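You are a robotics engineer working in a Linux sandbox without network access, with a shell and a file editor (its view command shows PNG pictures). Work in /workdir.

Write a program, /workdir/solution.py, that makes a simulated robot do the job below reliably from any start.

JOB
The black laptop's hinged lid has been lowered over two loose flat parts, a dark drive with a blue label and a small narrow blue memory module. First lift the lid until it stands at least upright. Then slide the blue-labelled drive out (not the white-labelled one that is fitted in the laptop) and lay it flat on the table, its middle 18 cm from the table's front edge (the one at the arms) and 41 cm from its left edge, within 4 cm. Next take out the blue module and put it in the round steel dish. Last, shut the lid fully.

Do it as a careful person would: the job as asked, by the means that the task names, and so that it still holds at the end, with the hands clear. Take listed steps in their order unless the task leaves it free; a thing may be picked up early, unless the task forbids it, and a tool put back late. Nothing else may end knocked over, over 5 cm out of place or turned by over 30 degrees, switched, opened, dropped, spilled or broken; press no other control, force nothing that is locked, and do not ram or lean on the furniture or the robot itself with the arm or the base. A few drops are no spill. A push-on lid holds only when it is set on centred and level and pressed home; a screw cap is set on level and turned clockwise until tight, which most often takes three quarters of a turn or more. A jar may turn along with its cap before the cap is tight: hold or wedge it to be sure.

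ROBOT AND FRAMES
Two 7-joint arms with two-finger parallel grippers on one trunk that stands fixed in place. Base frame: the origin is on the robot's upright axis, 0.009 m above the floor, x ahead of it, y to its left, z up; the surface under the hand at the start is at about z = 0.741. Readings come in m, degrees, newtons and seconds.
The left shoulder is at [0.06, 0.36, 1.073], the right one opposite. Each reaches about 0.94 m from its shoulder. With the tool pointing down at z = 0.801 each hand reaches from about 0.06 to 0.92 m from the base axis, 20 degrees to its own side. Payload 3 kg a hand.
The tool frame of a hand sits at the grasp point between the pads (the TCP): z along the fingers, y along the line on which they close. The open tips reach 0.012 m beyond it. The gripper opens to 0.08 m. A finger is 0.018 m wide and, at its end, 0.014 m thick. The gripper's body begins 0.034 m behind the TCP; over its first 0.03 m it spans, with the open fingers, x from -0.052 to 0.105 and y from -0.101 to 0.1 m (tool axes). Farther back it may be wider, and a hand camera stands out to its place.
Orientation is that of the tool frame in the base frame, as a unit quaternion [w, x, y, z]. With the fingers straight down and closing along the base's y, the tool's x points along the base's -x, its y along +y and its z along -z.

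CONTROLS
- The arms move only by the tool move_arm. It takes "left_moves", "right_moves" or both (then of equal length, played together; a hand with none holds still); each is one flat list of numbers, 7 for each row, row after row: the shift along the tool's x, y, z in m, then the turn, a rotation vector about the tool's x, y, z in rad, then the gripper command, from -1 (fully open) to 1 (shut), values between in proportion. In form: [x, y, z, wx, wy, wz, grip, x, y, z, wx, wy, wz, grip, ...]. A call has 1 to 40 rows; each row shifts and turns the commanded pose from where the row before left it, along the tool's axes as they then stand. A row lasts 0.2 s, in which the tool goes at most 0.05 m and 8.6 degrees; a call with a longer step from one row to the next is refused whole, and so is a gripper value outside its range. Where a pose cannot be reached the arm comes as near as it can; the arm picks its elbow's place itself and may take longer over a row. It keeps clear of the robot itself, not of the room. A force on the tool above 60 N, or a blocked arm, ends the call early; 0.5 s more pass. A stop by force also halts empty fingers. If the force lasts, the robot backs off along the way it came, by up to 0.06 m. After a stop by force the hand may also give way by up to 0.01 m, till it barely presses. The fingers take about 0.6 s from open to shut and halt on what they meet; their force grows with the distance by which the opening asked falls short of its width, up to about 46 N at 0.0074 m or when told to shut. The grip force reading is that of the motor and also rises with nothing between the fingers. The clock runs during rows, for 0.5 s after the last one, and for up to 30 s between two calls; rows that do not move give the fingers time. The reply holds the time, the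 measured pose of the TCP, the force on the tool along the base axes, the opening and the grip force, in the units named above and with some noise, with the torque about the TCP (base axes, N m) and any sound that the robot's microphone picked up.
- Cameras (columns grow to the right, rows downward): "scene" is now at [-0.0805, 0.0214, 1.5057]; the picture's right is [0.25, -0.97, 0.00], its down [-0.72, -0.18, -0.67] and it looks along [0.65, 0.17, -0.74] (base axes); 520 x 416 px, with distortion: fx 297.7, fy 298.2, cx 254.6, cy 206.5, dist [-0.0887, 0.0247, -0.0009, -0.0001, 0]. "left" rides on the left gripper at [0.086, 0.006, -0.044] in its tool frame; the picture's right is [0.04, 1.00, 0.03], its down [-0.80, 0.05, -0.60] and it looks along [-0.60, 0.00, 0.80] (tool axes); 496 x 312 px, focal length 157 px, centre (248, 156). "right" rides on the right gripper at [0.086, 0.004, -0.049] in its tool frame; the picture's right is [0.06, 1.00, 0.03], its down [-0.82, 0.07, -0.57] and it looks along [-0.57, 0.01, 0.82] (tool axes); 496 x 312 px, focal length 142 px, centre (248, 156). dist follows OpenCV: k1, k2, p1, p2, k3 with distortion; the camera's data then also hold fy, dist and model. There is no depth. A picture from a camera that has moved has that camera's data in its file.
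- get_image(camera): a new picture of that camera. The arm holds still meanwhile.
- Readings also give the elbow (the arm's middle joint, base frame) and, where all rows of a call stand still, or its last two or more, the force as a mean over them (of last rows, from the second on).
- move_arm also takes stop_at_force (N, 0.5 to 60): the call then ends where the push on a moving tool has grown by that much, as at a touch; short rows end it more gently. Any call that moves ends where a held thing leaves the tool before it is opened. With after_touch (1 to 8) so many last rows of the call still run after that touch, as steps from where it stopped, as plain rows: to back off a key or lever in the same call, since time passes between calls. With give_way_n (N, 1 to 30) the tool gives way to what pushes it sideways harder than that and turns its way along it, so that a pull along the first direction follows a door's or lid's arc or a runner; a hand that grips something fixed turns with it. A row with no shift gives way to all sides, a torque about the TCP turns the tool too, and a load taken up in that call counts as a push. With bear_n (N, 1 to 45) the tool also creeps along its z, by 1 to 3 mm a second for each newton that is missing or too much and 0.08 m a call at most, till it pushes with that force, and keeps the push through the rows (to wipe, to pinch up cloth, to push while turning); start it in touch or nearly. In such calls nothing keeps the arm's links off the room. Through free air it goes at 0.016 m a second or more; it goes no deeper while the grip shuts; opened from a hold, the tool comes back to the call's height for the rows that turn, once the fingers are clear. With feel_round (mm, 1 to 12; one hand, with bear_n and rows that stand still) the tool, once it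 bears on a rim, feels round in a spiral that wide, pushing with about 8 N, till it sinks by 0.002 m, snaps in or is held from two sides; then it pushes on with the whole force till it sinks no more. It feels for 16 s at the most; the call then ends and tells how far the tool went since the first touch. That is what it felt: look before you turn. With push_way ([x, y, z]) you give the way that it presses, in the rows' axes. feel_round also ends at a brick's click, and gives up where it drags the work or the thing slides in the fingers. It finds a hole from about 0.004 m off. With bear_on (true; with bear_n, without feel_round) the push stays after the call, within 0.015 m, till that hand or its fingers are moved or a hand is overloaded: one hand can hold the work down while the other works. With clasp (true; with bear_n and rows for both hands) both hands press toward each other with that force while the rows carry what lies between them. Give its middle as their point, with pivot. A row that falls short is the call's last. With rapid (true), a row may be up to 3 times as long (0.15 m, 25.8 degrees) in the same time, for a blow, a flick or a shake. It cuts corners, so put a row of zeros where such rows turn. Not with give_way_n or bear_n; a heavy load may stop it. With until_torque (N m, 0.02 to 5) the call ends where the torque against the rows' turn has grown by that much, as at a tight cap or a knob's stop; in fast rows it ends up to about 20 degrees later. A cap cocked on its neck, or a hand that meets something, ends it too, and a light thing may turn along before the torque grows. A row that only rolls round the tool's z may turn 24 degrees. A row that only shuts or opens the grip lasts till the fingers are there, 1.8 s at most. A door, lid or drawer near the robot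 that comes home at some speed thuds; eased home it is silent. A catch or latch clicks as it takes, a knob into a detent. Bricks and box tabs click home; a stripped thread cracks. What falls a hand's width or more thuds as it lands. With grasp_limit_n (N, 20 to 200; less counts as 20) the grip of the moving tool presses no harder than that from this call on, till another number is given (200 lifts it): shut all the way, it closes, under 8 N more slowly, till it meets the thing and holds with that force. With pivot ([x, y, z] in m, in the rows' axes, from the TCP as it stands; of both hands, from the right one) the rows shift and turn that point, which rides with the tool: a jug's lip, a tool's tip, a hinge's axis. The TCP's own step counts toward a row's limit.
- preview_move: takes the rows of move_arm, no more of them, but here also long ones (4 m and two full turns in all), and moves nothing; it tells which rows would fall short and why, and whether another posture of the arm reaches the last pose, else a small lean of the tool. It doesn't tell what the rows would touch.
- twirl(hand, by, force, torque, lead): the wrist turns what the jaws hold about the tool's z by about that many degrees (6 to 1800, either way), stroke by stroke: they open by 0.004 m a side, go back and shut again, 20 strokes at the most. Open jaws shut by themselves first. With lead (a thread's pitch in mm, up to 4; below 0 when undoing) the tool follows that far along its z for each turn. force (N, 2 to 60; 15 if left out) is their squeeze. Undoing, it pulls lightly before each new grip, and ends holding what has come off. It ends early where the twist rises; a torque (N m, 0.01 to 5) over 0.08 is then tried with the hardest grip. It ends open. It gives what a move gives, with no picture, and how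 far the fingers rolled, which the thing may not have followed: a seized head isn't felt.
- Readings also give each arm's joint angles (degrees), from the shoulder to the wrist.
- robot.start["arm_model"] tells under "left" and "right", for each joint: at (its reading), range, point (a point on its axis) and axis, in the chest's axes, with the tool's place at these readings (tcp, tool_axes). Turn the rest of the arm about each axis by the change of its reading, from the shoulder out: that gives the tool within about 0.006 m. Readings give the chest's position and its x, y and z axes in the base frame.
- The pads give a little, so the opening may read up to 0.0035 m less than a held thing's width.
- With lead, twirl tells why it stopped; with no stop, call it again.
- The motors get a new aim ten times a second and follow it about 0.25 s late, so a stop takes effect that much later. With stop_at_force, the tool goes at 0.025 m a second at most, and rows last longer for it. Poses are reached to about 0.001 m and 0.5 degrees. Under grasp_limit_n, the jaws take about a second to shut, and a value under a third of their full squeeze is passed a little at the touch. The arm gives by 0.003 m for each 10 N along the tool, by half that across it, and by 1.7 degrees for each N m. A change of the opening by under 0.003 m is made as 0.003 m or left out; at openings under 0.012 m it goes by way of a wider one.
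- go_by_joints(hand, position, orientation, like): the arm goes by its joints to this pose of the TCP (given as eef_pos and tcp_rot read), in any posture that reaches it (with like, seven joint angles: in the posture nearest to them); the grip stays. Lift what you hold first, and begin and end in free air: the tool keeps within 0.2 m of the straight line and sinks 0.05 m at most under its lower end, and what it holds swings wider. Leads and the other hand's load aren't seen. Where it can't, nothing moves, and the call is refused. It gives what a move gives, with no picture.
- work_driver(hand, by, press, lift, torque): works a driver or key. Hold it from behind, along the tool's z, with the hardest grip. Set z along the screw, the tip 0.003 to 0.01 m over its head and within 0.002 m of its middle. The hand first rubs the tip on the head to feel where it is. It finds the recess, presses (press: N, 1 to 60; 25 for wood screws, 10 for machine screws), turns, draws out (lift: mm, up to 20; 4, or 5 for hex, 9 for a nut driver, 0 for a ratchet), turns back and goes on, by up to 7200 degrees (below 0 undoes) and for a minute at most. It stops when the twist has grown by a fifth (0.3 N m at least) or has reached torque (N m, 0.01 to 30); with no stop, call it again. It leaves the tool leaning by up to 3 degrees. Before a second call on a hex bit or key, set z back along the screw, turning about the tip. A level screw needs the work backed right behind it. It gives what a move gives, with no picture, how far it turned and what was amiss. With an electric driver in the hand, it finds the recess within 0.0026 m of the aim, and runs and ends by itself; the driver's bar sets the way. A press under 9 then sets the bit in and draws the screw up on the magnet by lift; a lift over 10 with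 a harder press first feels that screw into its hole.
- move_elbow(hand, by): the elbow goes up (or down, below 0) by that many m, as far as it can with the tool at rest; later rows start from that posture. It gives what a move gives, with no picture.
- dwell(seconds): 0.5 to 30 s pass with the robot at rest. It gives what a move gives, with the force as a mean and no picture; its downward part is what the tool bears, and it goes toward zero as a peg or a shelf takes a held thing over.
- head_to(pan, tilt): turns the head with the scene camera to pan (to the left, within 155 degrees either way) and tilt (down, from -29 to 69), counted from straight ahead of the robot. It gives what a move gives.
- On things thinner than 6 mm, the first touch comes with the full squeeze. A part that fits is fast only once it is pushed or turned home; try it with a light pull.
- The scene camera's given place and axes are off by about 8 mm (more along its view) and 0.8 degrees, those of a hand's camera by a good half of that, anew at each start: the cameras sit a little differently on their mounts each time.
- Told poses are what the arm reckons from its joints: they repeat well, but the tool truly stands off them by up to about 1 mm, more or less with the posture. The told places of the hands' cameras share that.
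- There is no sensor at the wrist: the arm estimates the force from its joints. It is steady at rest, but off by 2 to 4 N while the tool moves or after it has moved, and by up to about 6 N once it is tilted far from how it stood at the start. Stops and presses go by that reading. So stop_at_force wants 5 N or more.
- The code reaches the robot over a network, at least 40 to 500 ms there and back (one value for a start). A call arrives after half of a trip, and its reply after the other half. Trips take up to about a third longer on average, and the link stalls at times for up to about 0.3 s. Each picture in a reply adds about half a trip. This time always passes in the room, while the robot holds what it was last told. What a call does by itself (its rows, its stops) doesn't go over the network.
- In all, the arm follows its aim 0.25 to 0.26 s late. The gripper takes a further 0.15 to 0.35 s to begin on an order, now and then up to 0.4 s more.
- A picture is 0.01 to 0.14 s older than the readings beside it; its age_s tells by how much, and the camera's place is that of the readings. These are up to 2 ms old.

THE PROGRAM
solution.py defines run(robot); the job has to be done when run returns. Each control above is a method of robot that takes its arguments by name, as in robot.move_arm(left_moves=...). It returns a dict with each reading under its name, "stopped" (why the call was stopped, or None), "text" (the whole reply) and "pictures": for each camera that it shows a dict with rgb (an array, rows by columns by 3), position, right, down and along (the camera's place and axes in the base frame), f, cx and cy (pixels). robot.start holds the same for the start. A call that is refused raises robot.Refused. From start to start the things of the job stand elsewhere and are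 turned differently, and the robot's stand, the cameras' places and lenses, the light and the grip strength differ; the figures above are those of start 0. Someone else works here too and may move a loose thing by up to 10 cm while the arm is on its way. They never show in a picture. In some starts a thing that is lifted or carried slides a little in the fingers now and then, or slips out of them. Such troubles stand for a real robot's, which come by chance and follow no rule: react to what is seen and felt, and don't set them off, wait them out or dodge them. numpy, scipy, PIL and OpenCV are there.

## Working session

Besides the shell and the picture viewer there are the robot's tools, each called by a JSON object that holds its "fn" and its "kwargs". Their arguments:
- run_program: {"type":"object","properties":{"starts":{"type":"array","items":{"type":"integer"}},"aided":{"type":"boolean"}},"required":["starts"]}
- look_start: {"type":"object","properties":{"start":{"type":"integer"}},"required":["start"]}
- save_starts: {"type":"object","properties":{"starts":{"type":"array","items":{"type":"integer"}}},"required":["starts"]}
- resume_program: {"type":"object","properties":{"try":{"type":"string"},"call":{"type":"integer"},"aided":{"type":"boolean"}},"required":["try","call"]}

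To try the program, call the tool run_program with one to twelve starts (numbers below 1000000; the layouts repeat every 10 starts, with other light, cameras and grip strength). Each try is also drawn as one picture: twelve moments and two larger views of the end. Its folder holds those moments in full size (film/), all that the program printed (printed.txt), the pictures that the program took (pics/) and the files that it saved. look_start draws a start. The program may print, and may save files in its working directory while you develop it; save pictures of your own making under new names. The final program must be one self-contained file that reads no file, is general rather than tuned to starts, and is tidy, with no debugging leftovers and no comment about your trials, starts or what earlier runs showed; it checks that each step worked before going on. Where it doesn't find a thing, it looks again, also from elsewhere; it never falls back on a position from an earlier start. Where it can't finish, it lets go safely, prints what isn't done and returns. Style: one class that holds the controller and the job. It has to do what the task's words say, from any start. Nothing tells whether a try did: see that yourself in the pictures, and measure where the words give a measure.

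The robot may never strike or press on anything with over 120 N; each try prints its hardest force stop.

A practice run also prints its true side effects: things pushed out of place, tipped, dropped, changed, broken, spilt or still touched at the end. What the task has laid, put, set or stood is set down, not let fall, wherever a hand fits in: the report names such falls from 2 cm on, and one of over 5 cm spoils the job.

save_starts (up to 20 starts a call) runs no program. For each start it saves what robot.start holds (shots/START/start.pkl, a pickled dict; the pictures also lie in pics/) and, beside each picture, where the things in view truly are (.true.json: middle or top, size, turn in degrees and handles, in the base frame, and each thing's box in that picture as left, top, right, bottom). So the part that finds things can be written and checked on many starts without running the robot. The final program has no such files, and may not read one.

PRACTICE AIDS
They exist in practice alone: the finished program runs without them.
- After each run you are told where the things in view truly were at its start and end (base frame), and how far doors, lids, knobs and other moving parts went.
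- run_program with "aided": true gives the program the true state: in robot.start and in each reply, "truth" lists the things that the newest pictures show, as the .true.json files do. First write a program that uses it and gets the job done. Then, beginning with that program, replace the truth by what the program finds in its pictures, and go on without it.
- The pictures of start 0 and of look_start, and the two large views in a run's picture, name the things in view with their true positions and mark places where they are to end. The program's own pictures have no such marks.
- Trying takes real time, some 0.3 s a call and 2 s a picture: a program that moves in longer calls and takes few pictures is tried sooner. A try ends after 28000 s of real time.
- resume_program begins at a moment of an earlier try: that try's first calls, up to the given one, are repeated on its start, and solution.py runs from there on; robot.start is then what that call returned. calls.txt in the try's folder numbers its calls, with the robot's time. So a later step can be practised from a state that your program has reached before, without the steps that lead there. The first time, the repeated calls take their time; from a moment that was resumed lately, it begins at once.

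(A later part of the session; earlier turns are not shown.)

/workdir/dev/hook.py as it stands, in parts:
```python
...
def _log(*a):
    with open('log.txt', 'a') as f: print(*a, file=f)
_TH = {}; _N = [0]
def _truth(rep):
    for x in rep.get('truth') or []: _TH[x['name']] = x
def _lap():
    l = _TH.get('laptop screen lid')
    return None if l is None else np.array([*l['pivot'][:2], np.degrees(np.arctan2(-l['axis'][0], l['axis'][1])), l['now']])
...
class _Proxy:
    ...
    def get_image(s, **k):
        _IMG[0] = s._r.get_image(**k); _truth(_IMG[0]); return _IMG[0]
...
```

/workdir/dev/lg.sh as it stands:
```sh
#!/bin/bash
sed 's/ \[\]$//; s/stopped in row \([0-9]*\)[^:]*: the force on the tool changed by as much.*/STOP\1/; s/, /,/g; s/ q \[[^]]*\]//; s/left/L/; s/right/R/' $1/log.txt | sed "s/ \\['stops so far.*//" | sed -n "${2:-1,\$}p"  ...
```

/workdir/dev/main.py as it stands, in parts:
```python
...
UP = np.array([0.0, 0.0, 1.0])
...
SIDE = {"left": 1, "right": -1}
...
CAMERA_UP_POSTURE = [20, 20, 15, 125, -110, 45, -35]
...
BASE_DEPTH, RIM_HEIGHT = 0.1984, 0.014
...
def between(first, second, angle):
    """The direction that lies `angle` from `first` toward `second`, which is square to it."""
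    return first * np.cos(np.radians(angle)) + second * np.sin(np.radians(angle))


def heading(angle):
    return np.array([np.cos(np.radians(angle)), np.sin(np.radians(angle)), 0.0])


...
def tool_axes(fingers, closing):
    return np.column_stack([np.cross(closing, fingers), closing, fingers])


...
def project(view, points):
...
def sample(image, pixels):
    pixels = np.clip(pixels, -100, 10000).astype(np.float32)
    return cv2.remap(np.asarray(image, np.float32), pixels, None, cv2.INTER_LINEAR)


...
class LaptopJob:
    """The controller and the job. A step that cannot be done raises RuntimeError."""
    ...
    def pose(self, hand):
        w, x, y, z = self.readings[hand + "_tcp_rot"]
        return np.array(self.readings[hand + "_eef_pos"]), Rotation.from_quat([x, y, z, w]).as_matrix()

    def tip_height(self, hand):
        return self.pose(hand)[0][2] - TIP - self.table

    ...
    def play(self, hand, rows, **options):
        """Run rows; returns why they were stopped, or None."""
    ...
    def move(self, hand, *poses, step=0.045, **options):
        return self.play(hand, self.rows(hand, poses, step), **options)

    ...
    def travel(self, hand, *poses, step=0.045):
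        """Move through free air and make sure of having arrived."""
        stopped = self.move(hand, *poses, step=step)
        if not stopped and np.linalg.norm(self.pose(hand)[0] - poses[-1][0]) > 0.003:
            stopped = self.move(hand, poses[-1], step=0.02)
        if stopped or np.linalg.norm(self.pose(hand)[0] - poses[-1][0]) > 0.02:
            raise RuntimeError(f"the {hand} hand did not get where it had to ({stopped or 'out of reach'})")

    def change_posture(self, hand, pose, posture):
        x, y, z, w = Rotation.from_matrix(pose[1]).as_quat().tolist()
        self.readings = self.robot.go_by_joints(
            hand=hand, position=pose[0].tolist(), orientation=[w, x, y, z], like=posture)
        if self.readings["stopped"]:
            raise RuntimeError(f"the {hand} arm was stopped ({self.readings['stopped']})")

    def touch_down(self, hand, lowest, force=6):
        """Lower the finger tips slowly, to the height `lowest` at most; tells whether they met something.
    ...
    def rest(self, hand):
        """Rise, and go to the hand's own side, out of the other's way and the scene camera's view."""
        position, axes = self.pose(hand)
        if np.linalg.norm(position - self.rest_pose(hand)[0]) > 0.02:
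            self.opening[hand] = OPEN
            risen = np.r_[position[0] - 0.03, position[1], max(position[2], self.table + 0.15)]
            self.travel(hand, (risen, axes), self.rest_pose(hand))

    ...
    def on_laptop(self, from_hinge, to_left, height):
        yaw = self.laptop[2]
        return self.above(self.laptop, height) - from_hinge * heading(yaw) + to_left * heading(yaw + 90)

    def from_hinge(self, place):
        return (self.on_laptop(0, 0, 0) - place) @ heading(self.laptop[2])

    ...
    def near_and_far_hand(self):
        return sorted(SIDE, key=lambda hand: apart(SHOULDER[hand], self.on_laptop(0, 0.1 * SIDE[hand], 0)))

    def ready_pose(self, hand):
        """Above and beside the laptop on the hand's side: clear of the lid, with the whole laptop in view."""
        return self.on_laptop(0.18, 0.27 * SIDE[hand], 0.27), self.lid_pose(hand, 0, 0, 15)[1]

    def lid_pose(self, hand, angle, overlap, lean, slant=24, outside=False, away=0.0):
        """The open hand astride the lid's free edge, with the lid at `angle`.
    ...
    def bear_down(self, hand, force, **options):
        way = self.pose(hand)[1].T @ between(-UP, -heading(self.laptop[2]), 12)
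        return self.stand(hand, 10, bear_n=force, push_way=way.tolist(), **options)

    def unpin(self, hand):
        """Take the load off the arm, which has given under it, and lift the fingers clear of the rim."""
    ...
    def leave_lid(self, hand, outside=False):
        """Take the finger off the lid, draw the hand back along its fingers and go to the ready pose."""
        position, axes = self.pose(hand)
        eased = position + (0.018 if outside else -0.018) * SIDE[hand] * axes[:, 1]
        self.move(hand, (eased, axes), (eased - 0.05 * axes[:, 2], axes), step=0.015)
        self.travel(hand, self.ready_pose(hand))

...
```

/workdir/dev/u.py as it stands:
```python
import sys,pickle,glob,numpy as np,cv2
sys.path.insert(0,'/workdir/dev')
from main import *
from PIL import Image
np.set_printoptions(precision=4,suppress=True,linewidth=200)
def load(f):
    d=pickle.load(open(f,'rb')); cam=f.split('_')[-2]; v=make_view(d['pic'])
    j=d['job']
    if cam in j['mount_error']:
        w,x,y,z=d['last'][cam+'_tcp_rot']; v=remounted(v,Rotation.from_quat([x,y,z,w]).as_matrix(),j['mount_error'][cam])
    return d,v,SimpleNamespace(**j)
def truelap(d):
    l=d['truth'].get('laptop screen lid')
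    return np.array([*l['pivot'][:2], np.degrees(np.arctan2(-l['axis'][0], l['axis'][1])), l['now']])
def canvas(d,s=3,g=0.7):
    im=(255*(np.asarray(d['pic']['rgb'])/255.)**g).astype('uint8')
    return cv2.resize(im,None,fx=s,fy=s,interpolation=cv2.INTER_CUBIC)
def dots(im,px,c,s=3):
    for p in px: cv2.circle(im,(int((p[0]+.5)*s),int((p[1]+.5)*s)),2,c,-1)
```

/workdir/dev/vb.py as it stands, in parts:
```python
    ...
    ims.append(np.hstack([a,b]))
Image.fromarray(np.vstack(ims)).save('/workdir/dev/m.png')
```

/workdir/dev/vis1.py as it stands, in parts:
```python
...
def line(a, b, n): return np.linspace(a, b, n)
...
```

```bash
cd /workdir && python dev/sm.py runs/014_*; bash dev/lg.sh runs/014_start33 '14,85' 130 | sed 's/ w0.0[78][0-9]*//' | grep -v "stop_at_force TOUCH"
```

```text
21: Il15 pin10.8 sw16N Il64 pin14.0 sw9N Il101 pkr10.9 ok pkl8.0 ok no-m(p16) no-m(p17) no-m(p18) no-m(p19) no-m(p20) no-m(p21) Il101 CTrue(p24 [1.5, -0.5, -0.1, -0.5] 0.37) pin13.9 sw14N shut Il-0
24: Il14 pin10.6 sw16N Il62 pin13.7 sw10N Il101 pkr11.7 ok pkl7.5 ok Il101 pin13.5 sw15N shut Il-1
25: Il15 pin11.4 sw4N Il65 pin13.7 sw5N Il104 pkr11.6 ok pkl7.9 ok Il104 CTrue(p18 [-0.0, -0.3, -0.0, -0.3] 0.38) pin14.1 sw4N shut Il0
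29: Il15 pin12.4 sw12N Il65 pin13.8 sw7N Il103 pkr11.2 SLIP pkr10.9 ok lean5 pkl9.3 ok Il103 CTrue(p20 [0.4, -0.8, -0.0, -0.4] 0.39) pin14.2 sw10N shut Il-1
30: Il16 CTrue(p5 [-0.9, -3.9, -1.3, 0.5] 0.71) pin13.0 sw10N Il64 pin13.3 sw7N Il103 pkl11.3 ok pkl8.6 SLIP pkl8.6 ok Il103 CTrue(p20 [0.1, -1.0, -0.2, 0.1] 0.36) pin13.2 sw11N shut Il1
31: Il15 pin11.4 sw4N Il66 pin13.7 sw4N Il103 pkr11.3 ok pkl8.2 ok Il103 CTrue(p18 [-1.3, 0.4, 0.0, -0.5] 0.26) pin13.8 sw5N shut Il-1
32: Ir13 pin11.2 sw25N Il59 pin14.7 sw17N Ir100 pkr11.4 ok lean5 pkl9.5 ok Ir100 pin14.3 sw21N shut Ir-1
33: Ir15 pin12.1 sw49N Ir45 pin11.6 sw46N Il55(e[-2.4, -5.4, 0.1, 3.2] p8) CTrue(p9 [4.2, -3.2, 0.9, 3.2] 0.3) pin16.6 !t155.5 the force on the tool sw1NFAIL Il64(e[1.9, -3.9, 0.5, 12.6] p10)(sh0.53 p10) pin13.8 sw1N Ir51 pin12.0 sw41N
 t35.9 r p[ 0.6277 -0.2293  1.019 ] tip258.7 F[-0.3,0.7,2.1]  
inspect p4 R [  0.8659  -0.0242 -16.1363  14.5883] err [-1.1 -1.2  0.1 -0.4] share 0.94
 t42.0 r p[ 0.6102 -0.0192  0.8062] tip45.9 F[-1.1,-0.9,2.4]  
confirm p5 True err [-1.1  0.9  0.6 -0.4] share 0.73
 t44.4 r p[ 0.6604 -0.0319  0.7825] tip22.2 F[-1.1,-0.4,2.3]  
 t51.1 r p[ 0.6606 -0.0312  0.7724] tip12.1 F[-3.8,-7.2,41.3] bear_n bear_on  
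press_on_rim R True tip12.1 [-3.8,-7.2,41.3] 0.0799
 t56.6 l p[0.7018 0.1279 0.8579] tip97.6 F[-0.1,-0.1,0.2]  
 t59.7 l p[0.7335 0.0923 0.8212] tip60.9 F[-0.1,0.0,-0.2] stop_at_force  
 t61.9 l p[0.7483 0.0854 0.8667] tip106.4 F[-12.2,-3.7,-33.2]  
 t63.9 l p[0.7768 0.0694 0.91  ] tip149.7 F[-22.1,-7.0,-36.2]  
 t65.8 l p[0.8169 0.0563 0.9404] tip180.1 F[-29.3,-7.0,-39.0]  
swing_lid L True tip180.1 [-29.3,-7.0,-39.0] 0.0802
 t67.6 l p[0.7818 0.0839 0.9565] tip196.2 F[-19.1,-18.1,-46.9]  
 t69.2 l p[0.7707 0.3007 1.0489] tip288.6 F[-0.9,-1.6,1.4]  
 t70.1 l p[0.7653 0.2855 1.0178] tip257.5 F[0.1,1.4,1.8]  
 t74.5 l p[0.4213 0.4004 1.0794] tip319.1 F[-1.1,0.7,-0.1]  
 t77.0 r p[ 0.661  -0.0317  0.7731] tip12.8 F[-0.8,0.0,5.6] bear_n  
 t78.2 r p[ 0.6627 -0.0316  0.7829] tip22.6 F[-0.7,-0.1,2.0]  
 t79.2 r p[ 0.634 -0.024  0.789] tip28.7 F[-0.3,-1.0,2.3]  
 t80.7 r p[ 0.586  -0.0111  0.9683] tip208.0 F[-0.5,-0.8,1.7]  
 t85.2 r p[ 0.6195 -0.2335  1.0182] tip257.9 F[-0.6,0.1,2.2]  
inspect p6 R [ 0.8681  0.0301 -4.2489 45.3735] err [-0.9 -0.9  0.3 -0. ] share 0.91
 t91.8 r p[ 0.6184 -0.0174  0.8065] tip46.2 F[-0.5,0.2,2.5]  
confirm p7 True err [-0.5 -0.6  0.1 -0. ] share 0.82
 t93.4 r p[ 0.6679 -0.0204  0.783 ] tip22.7 F[-1.0,-0.9,2.0]  
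 t100.4 r p[ 0.6691 -0.0199  0.7719] tip11.6 F[-2.7,-7.7,40.9] bear_n bear_on  
press_on_rim R True tip11.6 [-2.7,-7.7,40.9] 0.0801
 t104.5 l p[0.7214 0.1419 0.9516] tip191.3 F[-1.5,-0.3,1.6]  
 t107.6 l p[0.7604 0.1133 0.9147] tip154.4 F[-1.9,-0.1,0.6] stop_at_force  
 t109.4 l p[0.7822 0.1072 0.9298] tip169.5 F[-14.8,-3.8,-26.6]  
 t111.0 l p[0.8052 0.1    0.9421] tip181.8 F[-27.1,-9.5,-35.8]  
swing_lid L True tip181.8 [-27.1,-9.5,-35.8] 0.0802
 t112.7 l p[0.7662 0.1177 0.9581] tip197.8 F[-11.7,-20.8,-47.4]  
 t115.0 l p[0.7151 0.3275 1.0468] tip286.5 F[0.7,0.2,1.1]  
 t116.8 l p[0.7095 0.3152 1.0181] tip257.8 F[-1.3,0.0,1.2]  
 t120.3 l p[0.4205 0.4012 1.0787] tip318.4 F[-0.9,-0.1,0.7]  
 t122.8 r p[ 0.6687 -0.0183  0.7707] tip10.4 F[0.5,3.3,4.6] bear_n  
 t124.0 r p[ 0.6703 -0.0191  0.7817] tip21.4 F[-1.3,2.0,2.6]  
 t125.0 r p[ 0.6414 -0.0177  0.7859] tip25.6 F[0.4,-0.5,3.1]  
 t126.5 r p[ 0.5914 -0.0129  0.9658] tip205.5 F[0.2,-0.5,2.1]  
 t133.4 r p[ 0.4196 -0.4004  1.0771] tip316.8 F[-0.8,-0.6,2.1]  
 t137.3 l p[0.7086 0.3141 1.0186] tip258.3 F[0.3,0.2,-0.7]  
inspect p8 L [ 0.8596  0.0376 -3.3277 55.1978] err [-2.4 -5.4  0.1  3.2] share 0.82
 t142.0 r p[ 0.6585 -0.006   0.814 ] tip53.7 F[-0.5,-0.9,1.8]  
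confirm p9 True err [ 4.2 -3.2  0.9  3.2] share 0.3
 t143.3 r p[ 0.666  -0.0055  0.783 ] tip22.7 F[1.2,-0.8,3.2]  
 t149.2 r p[ 0.666  -0.0053  0.7769] tip16.6 F[-0.7,-5.9,40.1] bear_n bear_on  
press_on_rim R True tip16.6 [-0.7,-5.9,40.1] 0.0797
 t151.6 l p[0.7386 0.1377 0.9641] tip203.8 F[-1.4,-0.9,0.6]  
 t153.8 l p[0.7915 0.1122 0.949 ] tip188.7 F[-15.7,-8.0,-23.5]  
 t155.5 l p[0.8343 0.1082 0.9641] tip203.8 F[-0.1,-0.8,1.1] stopped in row 7 (R hand): the force on the tool passed its li
 t158.9 l p[0.7887 0.1108 0.9481] tip187.8 F[-0.1,0.0,1.3]  
swing_lid L False tip187.8 [-0.1,0.0,1.3] 0.0801
 t160.6 l p[0.7438 0.1337 0.9626] tip202.3 F[-0.2,-1.5,0.2]  
 t162.9 l p[0.6993 0.3163 1.019 ] tip258.7 F[-1.5,-0.7,1.3]  
 t164.2 r p[0.6722 0.0008 0.7865] tip26.2 F[0.3,-0.5,1.0]  
 t165.2 r p[0.6415 0.0025 0.7912] tip30.9 F[1.6,-1.2,1.3]  
 t169.3 r p[ 0.4198 -0.3991  1.081 ] tip320.7 F[-0.1,-0.5,1.1]  
 t170.9 l p[0.6977 0.3179 1.0184] tip258.1 F[-0.5,1.2,0.8]  
inspect p10 L [  0.8869  -0.0369 -25.5918  64.2269] err [ 1.9 -3.9  0.5 12.6] share 0.53
 t176.6 r p[ 0.6844 -0.0011  0.8116] tip51.3 F[0.5,-0.9,2.3]  
confirm p11 True err [ 0.1 -0.3 -0.3 12.6] share 0.51
 t177.7 r p[0.6831 0.0049 0.7827] tip22.4 F[-0.4,-0.3,2.3]  
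```

```bash
cd /workdir && cp dev/main.py dev/main_v2.py && cat > dev/ik5.py <<'E'
from u import *
import json,lib
st=pickle.load(open('shots/0/start.pkl','rb'))
A={h:lib.Arm(st['arm_model'][h],np.array([0,0,1.073])) for h in SIDE}
def job(k):
    th={}
    for f in glob.glob(f'shots/{k}/**/*.true.json',recursive=True):
        t=json.load(open(f)); t=t.get('things',t) if isinstance(t,dict) else t
        for x in t: th[x['name']]=x
    J=LaptopJob.__new__(LaptopJob); J.laptop=truelap({'truth':th}); J.table=th['table front strip']['top'][2]; return J,th
if __name__=='__main__':
  for k in range(10):
    J,th=job(k); near,far=J.near_and_far_hand(); o=[]
    for h in ([far] if k not in (2,3,9) else [far,near]):
        axes = tool_axes(between(-UP, heading(J.laptop[2]), 55), -heading(J.laptop[2] + 90))
        q,e=A[h].ik(J.on_laptop(.276,0,.2),axes,np.radians(CAMERA_UP_POSTURE),400)
        q,e2=A[h].ik(J.on_laptop(.196,0,.0),axes,q,400)
        o+=[h,np.degrees(q).round().astype(int),round(e,3),round(e2,3)]
    print(k,J.laptop.round(2)[:3],*o)
  d=pickle.load(open(glob.glob('runs/014_start31/p09*')[0],'rb'))
  for n,x in d['truth'].items():
      if 'speaker' in n or n in('memory module','hard drive','laptop screen lid'): print({k:v for k,v in x.items() if k!='box'})
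  print(d['job']['table'],list(d['truth']))
E
python dev/ik5.py
```

```text
0 [ 0.82  0.21 31.94] right [  20   61   20   83 -155   20  -40] 0.0 0.0
1 [ 0.82  0.1  22.97] right [  17   51   17   99 -154   28  -32] 0.0 0.0
2 [ 0.88 -0.01  1.72] right [  19   53   13   96 -129   35  -39] 0.0 0.0 left [  22   55   13   93 -121   38  -43] 0.0 0.0
3 [  0.87  -0.02 -16.26] left [  13   52   15   98 -153   28  -31] 0.0 0.0 right [  28   57   13   88 -103   49  -46] 0.0 0.0
4 [ 0.83  0.   10.41] right [  17   47   14  107 -144   35  -30] 0.0 0.0
5 [ 0.84  0.11 22.23] right [  17   54   18   93 -150   26  -36] 0.0 0.0
6 [ 0.87  0.06 19.34] right [  14   53   16   95 -153   25  -33] 0.0 0.0
7 [ 0.88  0.05 -0.57] right [  25   57   14   88 -117   39  -47] 0.0 0.0
8 [0.86 0.03 1.15] right [  23   54   14   95 -124   38  -41] 0.0 0.0
9 [ 0.89 -0.04  9.18] right [  13   52   13   98 -147   29  -32] 0.0 0.0 left [  28   62   14   81 -106   44  -51] 0.0 0.0
{'name': 'laptop screen lid', 'centre': [0.843, 0.115, 0.86], 'handles': [[0.863, 0.124, 0.953]], 'moves': 'turns', 'axis': [-0.4, 0.92, 0.0], 'pivot': [0.819, 0.105, 0.766], 'now': 103.5, 'shut_open': [0.0, 130.0]}
{'name': 'right laptop speaker', 'centre': [0.674, -0.023, 0.755], 'size': [0.05, 0.016, 0.008], 'yaw': -67.0, 'tilt': 0, 'foot_top_z': [0.751, 0.759]}
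{'name': 'left laptop speaker', 'centre': [0.633, 0.09, 0.755], 'size': [0.05, 0.018, 0.008], 'yaw': -67.0, 'tilt': 0, 'foot_top_z': [0.751, 0.759]}
{'name': 'hard drive', 'centre': [0.743, -0.02, 0.755], 'size': [0.07, 0.1, 0.007], 'yaw': -67.0, 'tilt': 0, 'foot_top_z': [0.752, 0.759]}
{'name': 'memory module', 'centre': [0.676, 0.087, 0.756], 'size': [0.068, 0.022, 0.003], 'yaw': -67.0, 'tilt': 0, 'foot_top_z': [0.755, 0.757]}
0.7489 ['laptop screen lid', 'solid state drive', 'table front strip', 'steel screw dish', 'tweezer leaf', 'clear purple screwdriver', 'steel tweezers', 'green socket board', 'right laptop speaker', 'yellow-capped precision screwdriver', 'long black and orange screwdriver', 'left laptop speaker', 'thick black screwdriver', 'hard drive', 'memory module', 'slim pink screwdriver', 'old laptop keyboard', 'laptop top case', 'keyboard ribbon fold', 'silver foil tape', 'keyboard ribbon end', 'opened laptop', 'blue memory module', 'crumpled tissue', 'laptop battery']
```

```bash
cd /workdir && cat > dev/x1.py <<'E'


# ---- experiment
def _state(s, tag):
    s.robot.get_image(camera='scene'); o = _TH.get('opened laptop', {})
    _log(tag, _lap().round(3), 'tilt', o.get('tilt'), 'pivz', _TH['laptop screen lid']['pivot'][2], 'axz', _TH['laptop screen lid']['axis'][2], *[f"{h[0]}{s.readings[h+'_ft_force']} tip{s.tip_height(h)*1e3:.1f} d{s.from_hinge(s.pose(h)[0])*1e3:.0f}" for h in SIDE])
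def _lp(s, h, a, ov, lean, lat, slant=24, **k):
    p, R = s.lid_pose(h, a, ov, lean, slant, **k)
    return p + (lat - .07) * SIDE[h] * heading(s.laptop[2] + 90), R
def _swing(s, h, poses):
    rows = s.rows(h, poses, step=0.008)
    for piece in np.array_split(rows, 1 + len(rows) // 5):
        r = s.play(h, piece); _state(s, 'S')
        if r: _log(r); return
def run(robot):
    _truth(robot.start); s = LaptopJob(_Proxy(robot)); s.laptop = _lap(); s.table = _TH['table front strip']['top'][2]
    for h in SIDE: s.rest(h)
    near, far = s.near_and_far_hand()
    s.travel(near, s.ready_pose(near))
    def hook(short, height):
        back = heading(s.laptop[2])
        axes = Rotation.from_rotvec(np.radians(3) * SIDE[far] * back).as_matrix() @ tool_axes(between(-UP, back, 55), -heading(s.laptop[2] + 90))
        return s.on_laptop(0.196 + short, 0.0, RIM_HEIGHT + 0.014 + height), axes
    s.change_posture(far, hook(0.08, 0.17), CAMERA_UP_POSTURE)
    _log(s.readings[far + '_joint angles'])
    s.travel(far, hook(0.05, 0.03)); s.travel(far, hook(0.02, 0.012), hook(0, 0.008), step=0.02)
    s.touch_down(far, 0.002); _state(s, 'touch')
    s.bear_down(far, 45, bear_on=True); _state(s, 'pin')
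    s.travel(near, _lp(s, near, 10, .02, 47, .125, away=.06))
    _log(s.move(near, _lp(s, near, 10, .02, 47, .125), stop_at_force=10))
    _swing(s, near, [_lp(s, near, a, o, 47, .125) for a, o in np.linspace([10, .02], [52, .012], 8)[1:]])
    s.move(near, _lp(s, near, 40, .012, 47, .125), step=.008); _state(s, 'eased')
    _log(s.move(near, _lp(s, near, 40, .012, 42, .065), step=.008)); _state(s, 'over')
    _swing(s, near, [_lp(s, near, a, o, l, .065) for a, o, l in np.linspace([40, .012, 42], [105, .016, 56], 12)[1:]])
    s.move(near, _lp(s, near, 90, .016, 56, .065), step=.008); _state(s, 'eased')
    s.leave_lid(near); s.unpin(far); _state(s, 'end')
E
cat dev/main.py dev/hook.py dev/x1.py > solution.py; python -c "import solution"
```

```text
(no output)
```

{"fn": "run_program", "kwargs": {"starts": [33,19], "aided": true}}

```text
start 33: the program ran to its end; ended at 58 s after 49 calls; force stops 0; side effects: none; picture: runs/015_start33/film.png
truly, at the start (base frame, m): laptop screen lid middle [0.778, 0.003, 0.794], turned to 15.0 degrees (shut 0.0, open 130.0); solid state drive middle [0.714, -0.069, 0.762], turned 38.0 degrees; table front strip top [0.4, -0.374, 0.748], turned -93.0 degrees; steel screw dish middle [0.456, 0.103, 0.759], turned -63.0 degrees; tweezer leaf middle [0.626, -0.222, 0.753], turned to -0.0 degrees (shut 0.0, open 3.0); steel tweezers middle [0.626, -0.217, 0.749], turned 88.0 degrees; yellow-capped precision screwdriver middle [0.72, -0.291, 0.753], turned 27.0 degrees; long black and orange screwdriver middle [0.813, -0.192, 0.756], turned -1.0 degrees; thick black screwdriver middle [0.807, -0.209, 0.758], turned 3.0 degrees; right laptop speaker middle [0.674, -0.029, 0.755], turned -106.0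 degrees; slim pink screwdriver middle [0.767, -0.24, 0.752], turned -178.0 degrees
truly, at the end (base frame, m): laptop screen lid middle [0.881, -0.016, 0.862], turned to 93.6 degrees (shut 0.0, open 130.0); solid state drive middle [0.722, -0.067, 0.762], turned 40.0 degrees; table front strip top [0.4, -0.374, 0.748], turned -93.0 degrees; blue memory module middle [0.801, 0.075, 0.756], turned 158.0 degrees; steel screw dish middle [0.456, 0.103, 0.759], turned -63.0 degrees; right laptop speaker middle [0.679, -0.029, 0.755], turned -104.0 degrees; left laptop speaker middle [0.715, 0.087, 0.755], turned -104.0 degrees; memory module middle [0.748, 0.058, 0.755], turned -104.0 degrees; opened laptop middle [0.778, 0.009, 0.755], turned -104.0 degrees; hard drive middle [0.736, -0.068, 0.754], turned -104.0 degrees; clear purple screwdriver middle [0.68, 0.202, 0.753], turned 19.0 degrees; laptop battery middle [0.844, -0.01, 0.756], turned -104.0 degrees; green socket board middle [0.847, 0.131, 0.757], turned -104.0 degrees; long black and orange screwdriver middle [0.813, -0.192, 0.756], turned -1.0 degrees; tweezer leaf middle [0.626, -0.222, 0.753], turned to -0.0 degrees (shut 0.0, open 3.0); steel tweezers middle [0.626, -0.217, 0.749], turned 88.0 degrees
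truly, parts that move: laptop screen lid turns from 0 (shut) to 130 (open) degrees: 15 at the start, 14.5 to 93.6 on the way, 93.6 at the end; tweezer leaf turns from 0 (shut) to 3 (open) degrees: -0 at the start, -0 to -0 on the way, -0 at the end; silver foil tape turns from 0 (shut) to 150 (open) degrees: -0 at the start, -0 to -0 on the way, -0 at the end

start 19: the program ran to its end; ended at 58 s after 49 calls; force stops 0; side effects: none; picture: runs/015_start19/film.png
truly, at the start (base frame, m): laptop screen lid middle [0.799, -0.05, 0.788], turned to 15.0 degrees (shut 0.0, open 130.0); solid state drive middle [0.774, -0.126, 0.757], turned -129.0 degrees; table front strip top [0.403, -0.416, 0.743], turned -97.0 degrees; steel screw dish middle [0.502, 0.139, 0.754], turned 114.0 degrees; tweezer leaf middle [0.665, -0.311, 0.748], turned to -0.0 degrees (shut 0.0, open 3.0); steel tweezers middle [0.669, -0.308, 0.743], turned 40.0 degrees; yellow-capped precision screwdriver middle [0.751, -0.334, 0.748], turned -1.0 degrees; clear purple screwdriver middle [0.67, 0.14, 0.748], turned 37.0 degrees; right laptop speaker middle [0.719, -0.124, 0.749], turned -81.0 degrees; long black and orange screwdriver middle [0.826, -0.262, 0.751], turned -5.0 degrees; thick black screwdriver middle [0.82, -0.279, 0.752], turned -1.0 degrees
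truly, at the end (base frame, m): laptop screen lid middle [0.919, -0.032, 0.854], turned to 104.0 degrees (shut 0.0, open 130.0); solid state drive middle [0.776, -0.126, 0.757], turned -129.0 degrees; table front strip top [0.403, -0.416, 0.743], turned -97.0 degrees; blue memory module middle [0.793, 0.018, 0.751], turned -179.0 degrees; steel screw dish middle [0.502, 0.139, 0.754], turned 114.0 degrees; right laptop speaker middle [0.72, -0.123, 0.749], turned -82.0 degrees; left laptop speaker middle [0.709, -0.003, 0.749], turned -81.0 degrees; memory module middle [0.75, -0.017, 0.75], turned -81.0 degrees; opened laptop middle [0.796, -0.051, 0.75], turned -81.0 degrees; hard drive middle [0.788, -0.138, 0.749], turned -81.0 degrees; clear purple screwdriver middle [0.67, 0.14, 0.748], turned 37.0 degrees; laptop battery middle [0.865, -0.044, 0.751], turned -81.0 degrees; green socket board middle [0.814, 0.089, 0.752], turned -81.0 degrees; long black and orange screwdriver middle [0.826, -0.262, 0.751], turned -5.0 degrees; tweezer leaf middle [0.665, -0.311, 0.748], turned to -0.0 degrees (shut 0.0, open 3.0); steel tweezers middle [0.669, -0.308, 0.743], turned 40.0 degrees
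truly, parts that move: laptop screen lid turns from 0 (shut) to 130 (open) degrees: 15 at the start, 14.5 to 104 on the way, 104 at the end; tweezer leaf turns from 0 (shut) to 3 (open) degrees: -0 at the start, -0 to -0 on the way, -0 at the end; keyboard ribbon end turns from 0 (shut) to 80 (open) degrees: -0 at the start, -0 to -0 on the way, -0 at the end; keyboard ribbon fold turns from 0 (shut) to 80 (open) degrees: -1.6 at the start, -1.6 to -1.6 on the way, -1.6 at the end; silver foil tape turns from 0 (shut) to 150 (open) degrees: -0 at the start, -0 to -0 on the way, -0 at the end
```

```bash
cd /workdir && for s in 33 19; do grep -v '^ t' runs/015_start$s/log.txt | sed 's/, /,/g; s/  */ /g' | cut -c1-170; done
```

```text
[2.1,17.5,26.4,123.6,-134.1,21.5,-46.3]
touch [ 0.867 -0.023 -16.26 14.9 ] tilt 0 pivz 0.765 axz 0.0 l[-0.5,0.1,2.2] tip15.9 d195 r[-1.1,0.5,1.4] tip257.3 d180
pin [ 0.867 -0.023 -16.26 14.8 ] tilt 0 pivz 0.765 axz 0.0 l[-3.3,2.0,46.1] tip12.6 d196 r[-1.2,0.4,1.4] tip257.9 d181
None
S [ 0.87 -0.021 -15.154 14.5 ] tilt 0 pivz 0.766 axz -0.01 l[1.8,1.5,47.4] tip13.7 d193 r[-6.2,-0.5,-35.0] tip81.6 d152
S [ 0.871 -0.02 -15.005 21.8 ] tilt 1 pivz 0.767 axz -0.01 l[3.6,-0.7,47.6] tip14.5 d193 r[-5.4,1.3,-37.9] tip106.8 d143
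S [ 0.873 -0.019 -14.452 29. ] tilt 1 pivz 0.768 axz -0.02 l[7.0,-2.5,46.6] tip15.7 d191 r[-9.3,2.3,-36.8] tip130.6 d130
S [ 0.874 -0.018 -13.897 36. ] tilt 1 pivz 0.769 axz -0.02 l[9.1,-4.4,46.2] tip16.6 d190 r[-10.9,4.0,-38.3] tip151.8 d115
S [ 0.876 -0.016 -13.339 42. ] tilt 1 pivz 0.769 axz -0.03 l[11.6,-7.3,44.2] tip17.0 d188 r[-13.1,8.1,-39.0] tip167.5 d100
eased [ 0.869 -0.022 -15.154 42. ] tilt 3 pivz 0.774 axz 0.0 l[1.6,-1.6,42.4] tip12.7 d194 r[-1.2,4.5,-35.3] tip164.2 d116
None
over [ 0.872 -0.015 -14.452 42.1 ] tilt 0 pivz 0.765 axz 0.0 l[8.0,1.9,43.9] tip12.5 d192 r[-1.0,-0.8,2.6] tip170.1 d118
S [ 0.88 -0.012 -12.653 42.5 ] tilt 0 pivz 0.765 axz 0.0 l[21.8,-8.0,38.7] tip12.7 d186 r[-29.9,3.1,-23.0] tip169.1 d105
S [ 0.882 -0.011 -12.653 50.6 ] tilt 0 pivz 0.765 axz 0.0 l[24.3,-9.5,39.5] tip12.5 d184 r[-37.3,7.4,-14.5] tip188.1 d84
S [ 0.882 -0.011 -12.095 59.9 ] tilt 0 pivz 0.765 axz 0.0 l[26.2,-11.7,38.0] tip12.5 d184 r[-40.9,9.8,-4.8] tip206.1 d58
S [ 0.882 -0.011 -12.095 69.6 ] tilt 0 pivz 0.765 axz 0.0 l[27.8,-12.8,37.6] tip12.7 d184 r[-43.5,13.6,6.7] tip219.8 d31
S [ 0.883 -0.011 -12.095 77.6 ] tilt 0 pivz 0.765 axz 0.0 l[28.9,-13.5,37.3] tip12.7 d183 r[-41.8,17.0,15.5] tip227.7 d7
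S [ 0.883 -0.011 -12.095 85.3 ] tilt 0 pivz 0.765 axz 0.0 l[29.2,-14.1,37.4] tip12.7 d183 r[-37.6,19.6,23.1] tip231.9 d-17
S [ 0.883 -0.011 -12.095 93.5 ] tilt 0 pivz 0.765 axz 0.0 l[28.8,-13.8,37.8] tip12.7 d183 r[-43.9,7.2,4.8] tip214.7 d-42
eased [ 0.878 -0.012 -12.779 93.6 ] tilt 0 pivz 0.765 axz 0.0 l[15.9,-5.2,43.3] tip12.3 d187 r[-1.0,-1.5,2.6] tip223.8 d-31
end [ 0.872 -0.014 -13.897 93.6 ] tilt 0 pivz 0.765 axz 0.0 l[0.3,0.3,0.7] tip29.5 d222 r[-1.5,0.0,1.6] tip258.5 d180
[-0.1,18.3,27.0,123.9,-127.8,25.4,-49.1]
touch [ 0.891 -0.035 9.181 14.9 ] tilt 0 pivz 0.76 axz 0.0 l[-0.4,1.2,-1.7] tip257.8 d180 r[1.5,-1.3,2.0] tip14.5 d195
pin [ 0.891 -0.035 9.181 14.8 ] tilt 0 pivz 0.76 axz 0.0 l[0.2,1.3,-1.9] tip258.6 d181 r[3.2,-2.6,45.2] tip12.2 d196
None
S [ 0.891 -0.035 9.181 17.1 ] tilt 0 pivz 0.76 axz 0.0 l[-8.7,-0.6,-22.8] tip87.2 d154 r[5.0,-0.3,45.7] tip12.0 d195
S [ 0.891 -0.035 9.181 25.3 ] tilt 0 pivz 0.76 axz 0.0 l[-8.8,-1.3,-21.8] tip113.3 d144 r[6.1,-0.3,44.1] tip12.0 d195
S [ 0.891 -0.035 9.181 33.3 ] tilt 0 pivz 0.76 axz 0.0 l[-10.7,0.4,-20.1] tip136.8 d130 r[5.1,-0.3,45.5] tip12.0 d195
S [ 0.891 -0.035 9.181 41. ] tilt 0 pivz 0.76 axz 0.0 l[-10.0,-0.3,-22.0] tip157.9 d114 r[5.3,-1.2,45.0] tip12.0 d195
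S [ 0.892 -0.036 8.616 47.8 ] tilt 0 pivz 0.76 axz 0.0 l[-10.8,1.8,-26.7] tip172.9 d97 r[7.0,0.2,44.8] tip11.7 d194
eased [ 0.892 -0.036 8.616 47.8 ] tilt 0 pivz 0.76 axz 0.0 l[-1.4,0.3,-2.2] tip172.1 d117 r[7.9,0.7,43.1] tip11.7 d194
None
over [ 0.892 -0.036 8.616 47.8 ] tilt 0 pivz 0.76 axz 0.0 l[-1.7,1.8,0.0] tip156.0 d120 r[7.5,0.3,43.5] tip11.7 d194
S [ 0.892 -0.036 8.616 47.8 ] tilt 0 pivz 0.76 axz 0.0 l[-13.8,2.2,-8.7] tip175.7 d100 r[7.6,0.6,43.2] tip11.7 d194
S [ 0.892 -0.036 8.616 56.1 ] tilt 0 pivz 0.76 axz 0.0 l[-23.4,0.4,-9.4] tip192.3 d80 r[8.7,0.7,42.6] tip11.7 d194
S [ 0.892 -0.036 8.616 66.4 ] tilt 0 pivz 0.76 axz 0.0 l[-24.4,1.4,-5.9] tip207.8 d53 r[8.8,0.7,42.8] tip11.7 d194
S [ 0.893 -0.036 8.616 76.8 ] tilt 0 pivz 0.76 axz 0.0 l[-23.5,-0.9,-2.7] tip218.9 d23 r[9.5,1.5,41.8] tip11.7 d194
S [ 0.893 -0.036 8.616 87. ] tilt 0 pivz 0.76 axz 0.0 l[-22.8,0.2,-0.3] tip223.7 d-7 r[8.8,0.8,42.9] tip11.7 d194
S [ 0.893 -0.036 8.616 95. ] tilt 0 pivz 0.76 axz 0.0 l[-21.4,-1.0,-0.2] tip222.9 d-30 r[10.2,1.4,41.6] tip11.7 d194
S [ 0.893 -0.036 8.616 103.8 ] tilt 0 pivz 0.76 axz 0.0 l[-21.8,-1.3,2.6] tip221.1 d-56 r[10.1,0.7,42.3] tip11.6 d193
eased [ 0.893 -0.036 8.616 103.9 ] tilt 0 pivz 0.76 axz 0.0 l[-1.4,0.9,-2.2] tip218.6 d-18 r[8.8,0.7,42.5] tip11.5 d193
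end [ 0.893 -0.036 8.616 104. ] tilt 0 pivz 0.76 axz 0.0 l[-0.6,1.4,-1.1] tip257.4 d180 r[1.2,0.7,1.9] tip30.6 d223
```

```bash
cd /workdir && python - <<'E'
import sys; sys.path.insert(0,'/workdir/dev')
from u import *
ims=[]
for f,z in (('runs/014_start31/p13*',.007),('runs/014_start31/p07*',.007)):
    d,v,j=load(glob.glob(f)[0]); t=truelap(d); J=LaptopJob.__new__(LaptopJob); J.laptop=t; J.table=j.table
    a,b=np.meshgrid(np.arange(0.06,.21,.00033),np.arange(.16,-.16,-.00033),indexing='ij')
    P=J.on_laptop(0,0,z)-a[...,None]*heading(t[2])+b[...,None]*heading(t[2]+90)
    im=(255*(sample(d['pic']['rgb'],project(v,P))/255)**.55).astype('uint8').copy()
    for x in (.1,.14,.16,.18,.2): 
        r=int((x-.06)/.00033); cv2.line(im,(0,r),(25,r),(255,255,0),1); cv2.putText(im,str(x),(0,r-2),0,.4,(255,255,0)); cv2.line(im,(480,r),(490,r),(255,255,0),1)
    for y in (-.1,-.05,0,.05,.1):
        c=int((.16-y)/.00033); cv2.line(im,(c,425),(c,450),(255,255,0),1)
    ims.append(im)
Image.fromarray(np.vstack(ims)).save('dev/m.png')
E
tail -3 runs/015_start33/calls.txt
```

```text
47 57.3 s move_arm
48 58.2 s move_arm
49 58.3 s get_image
```

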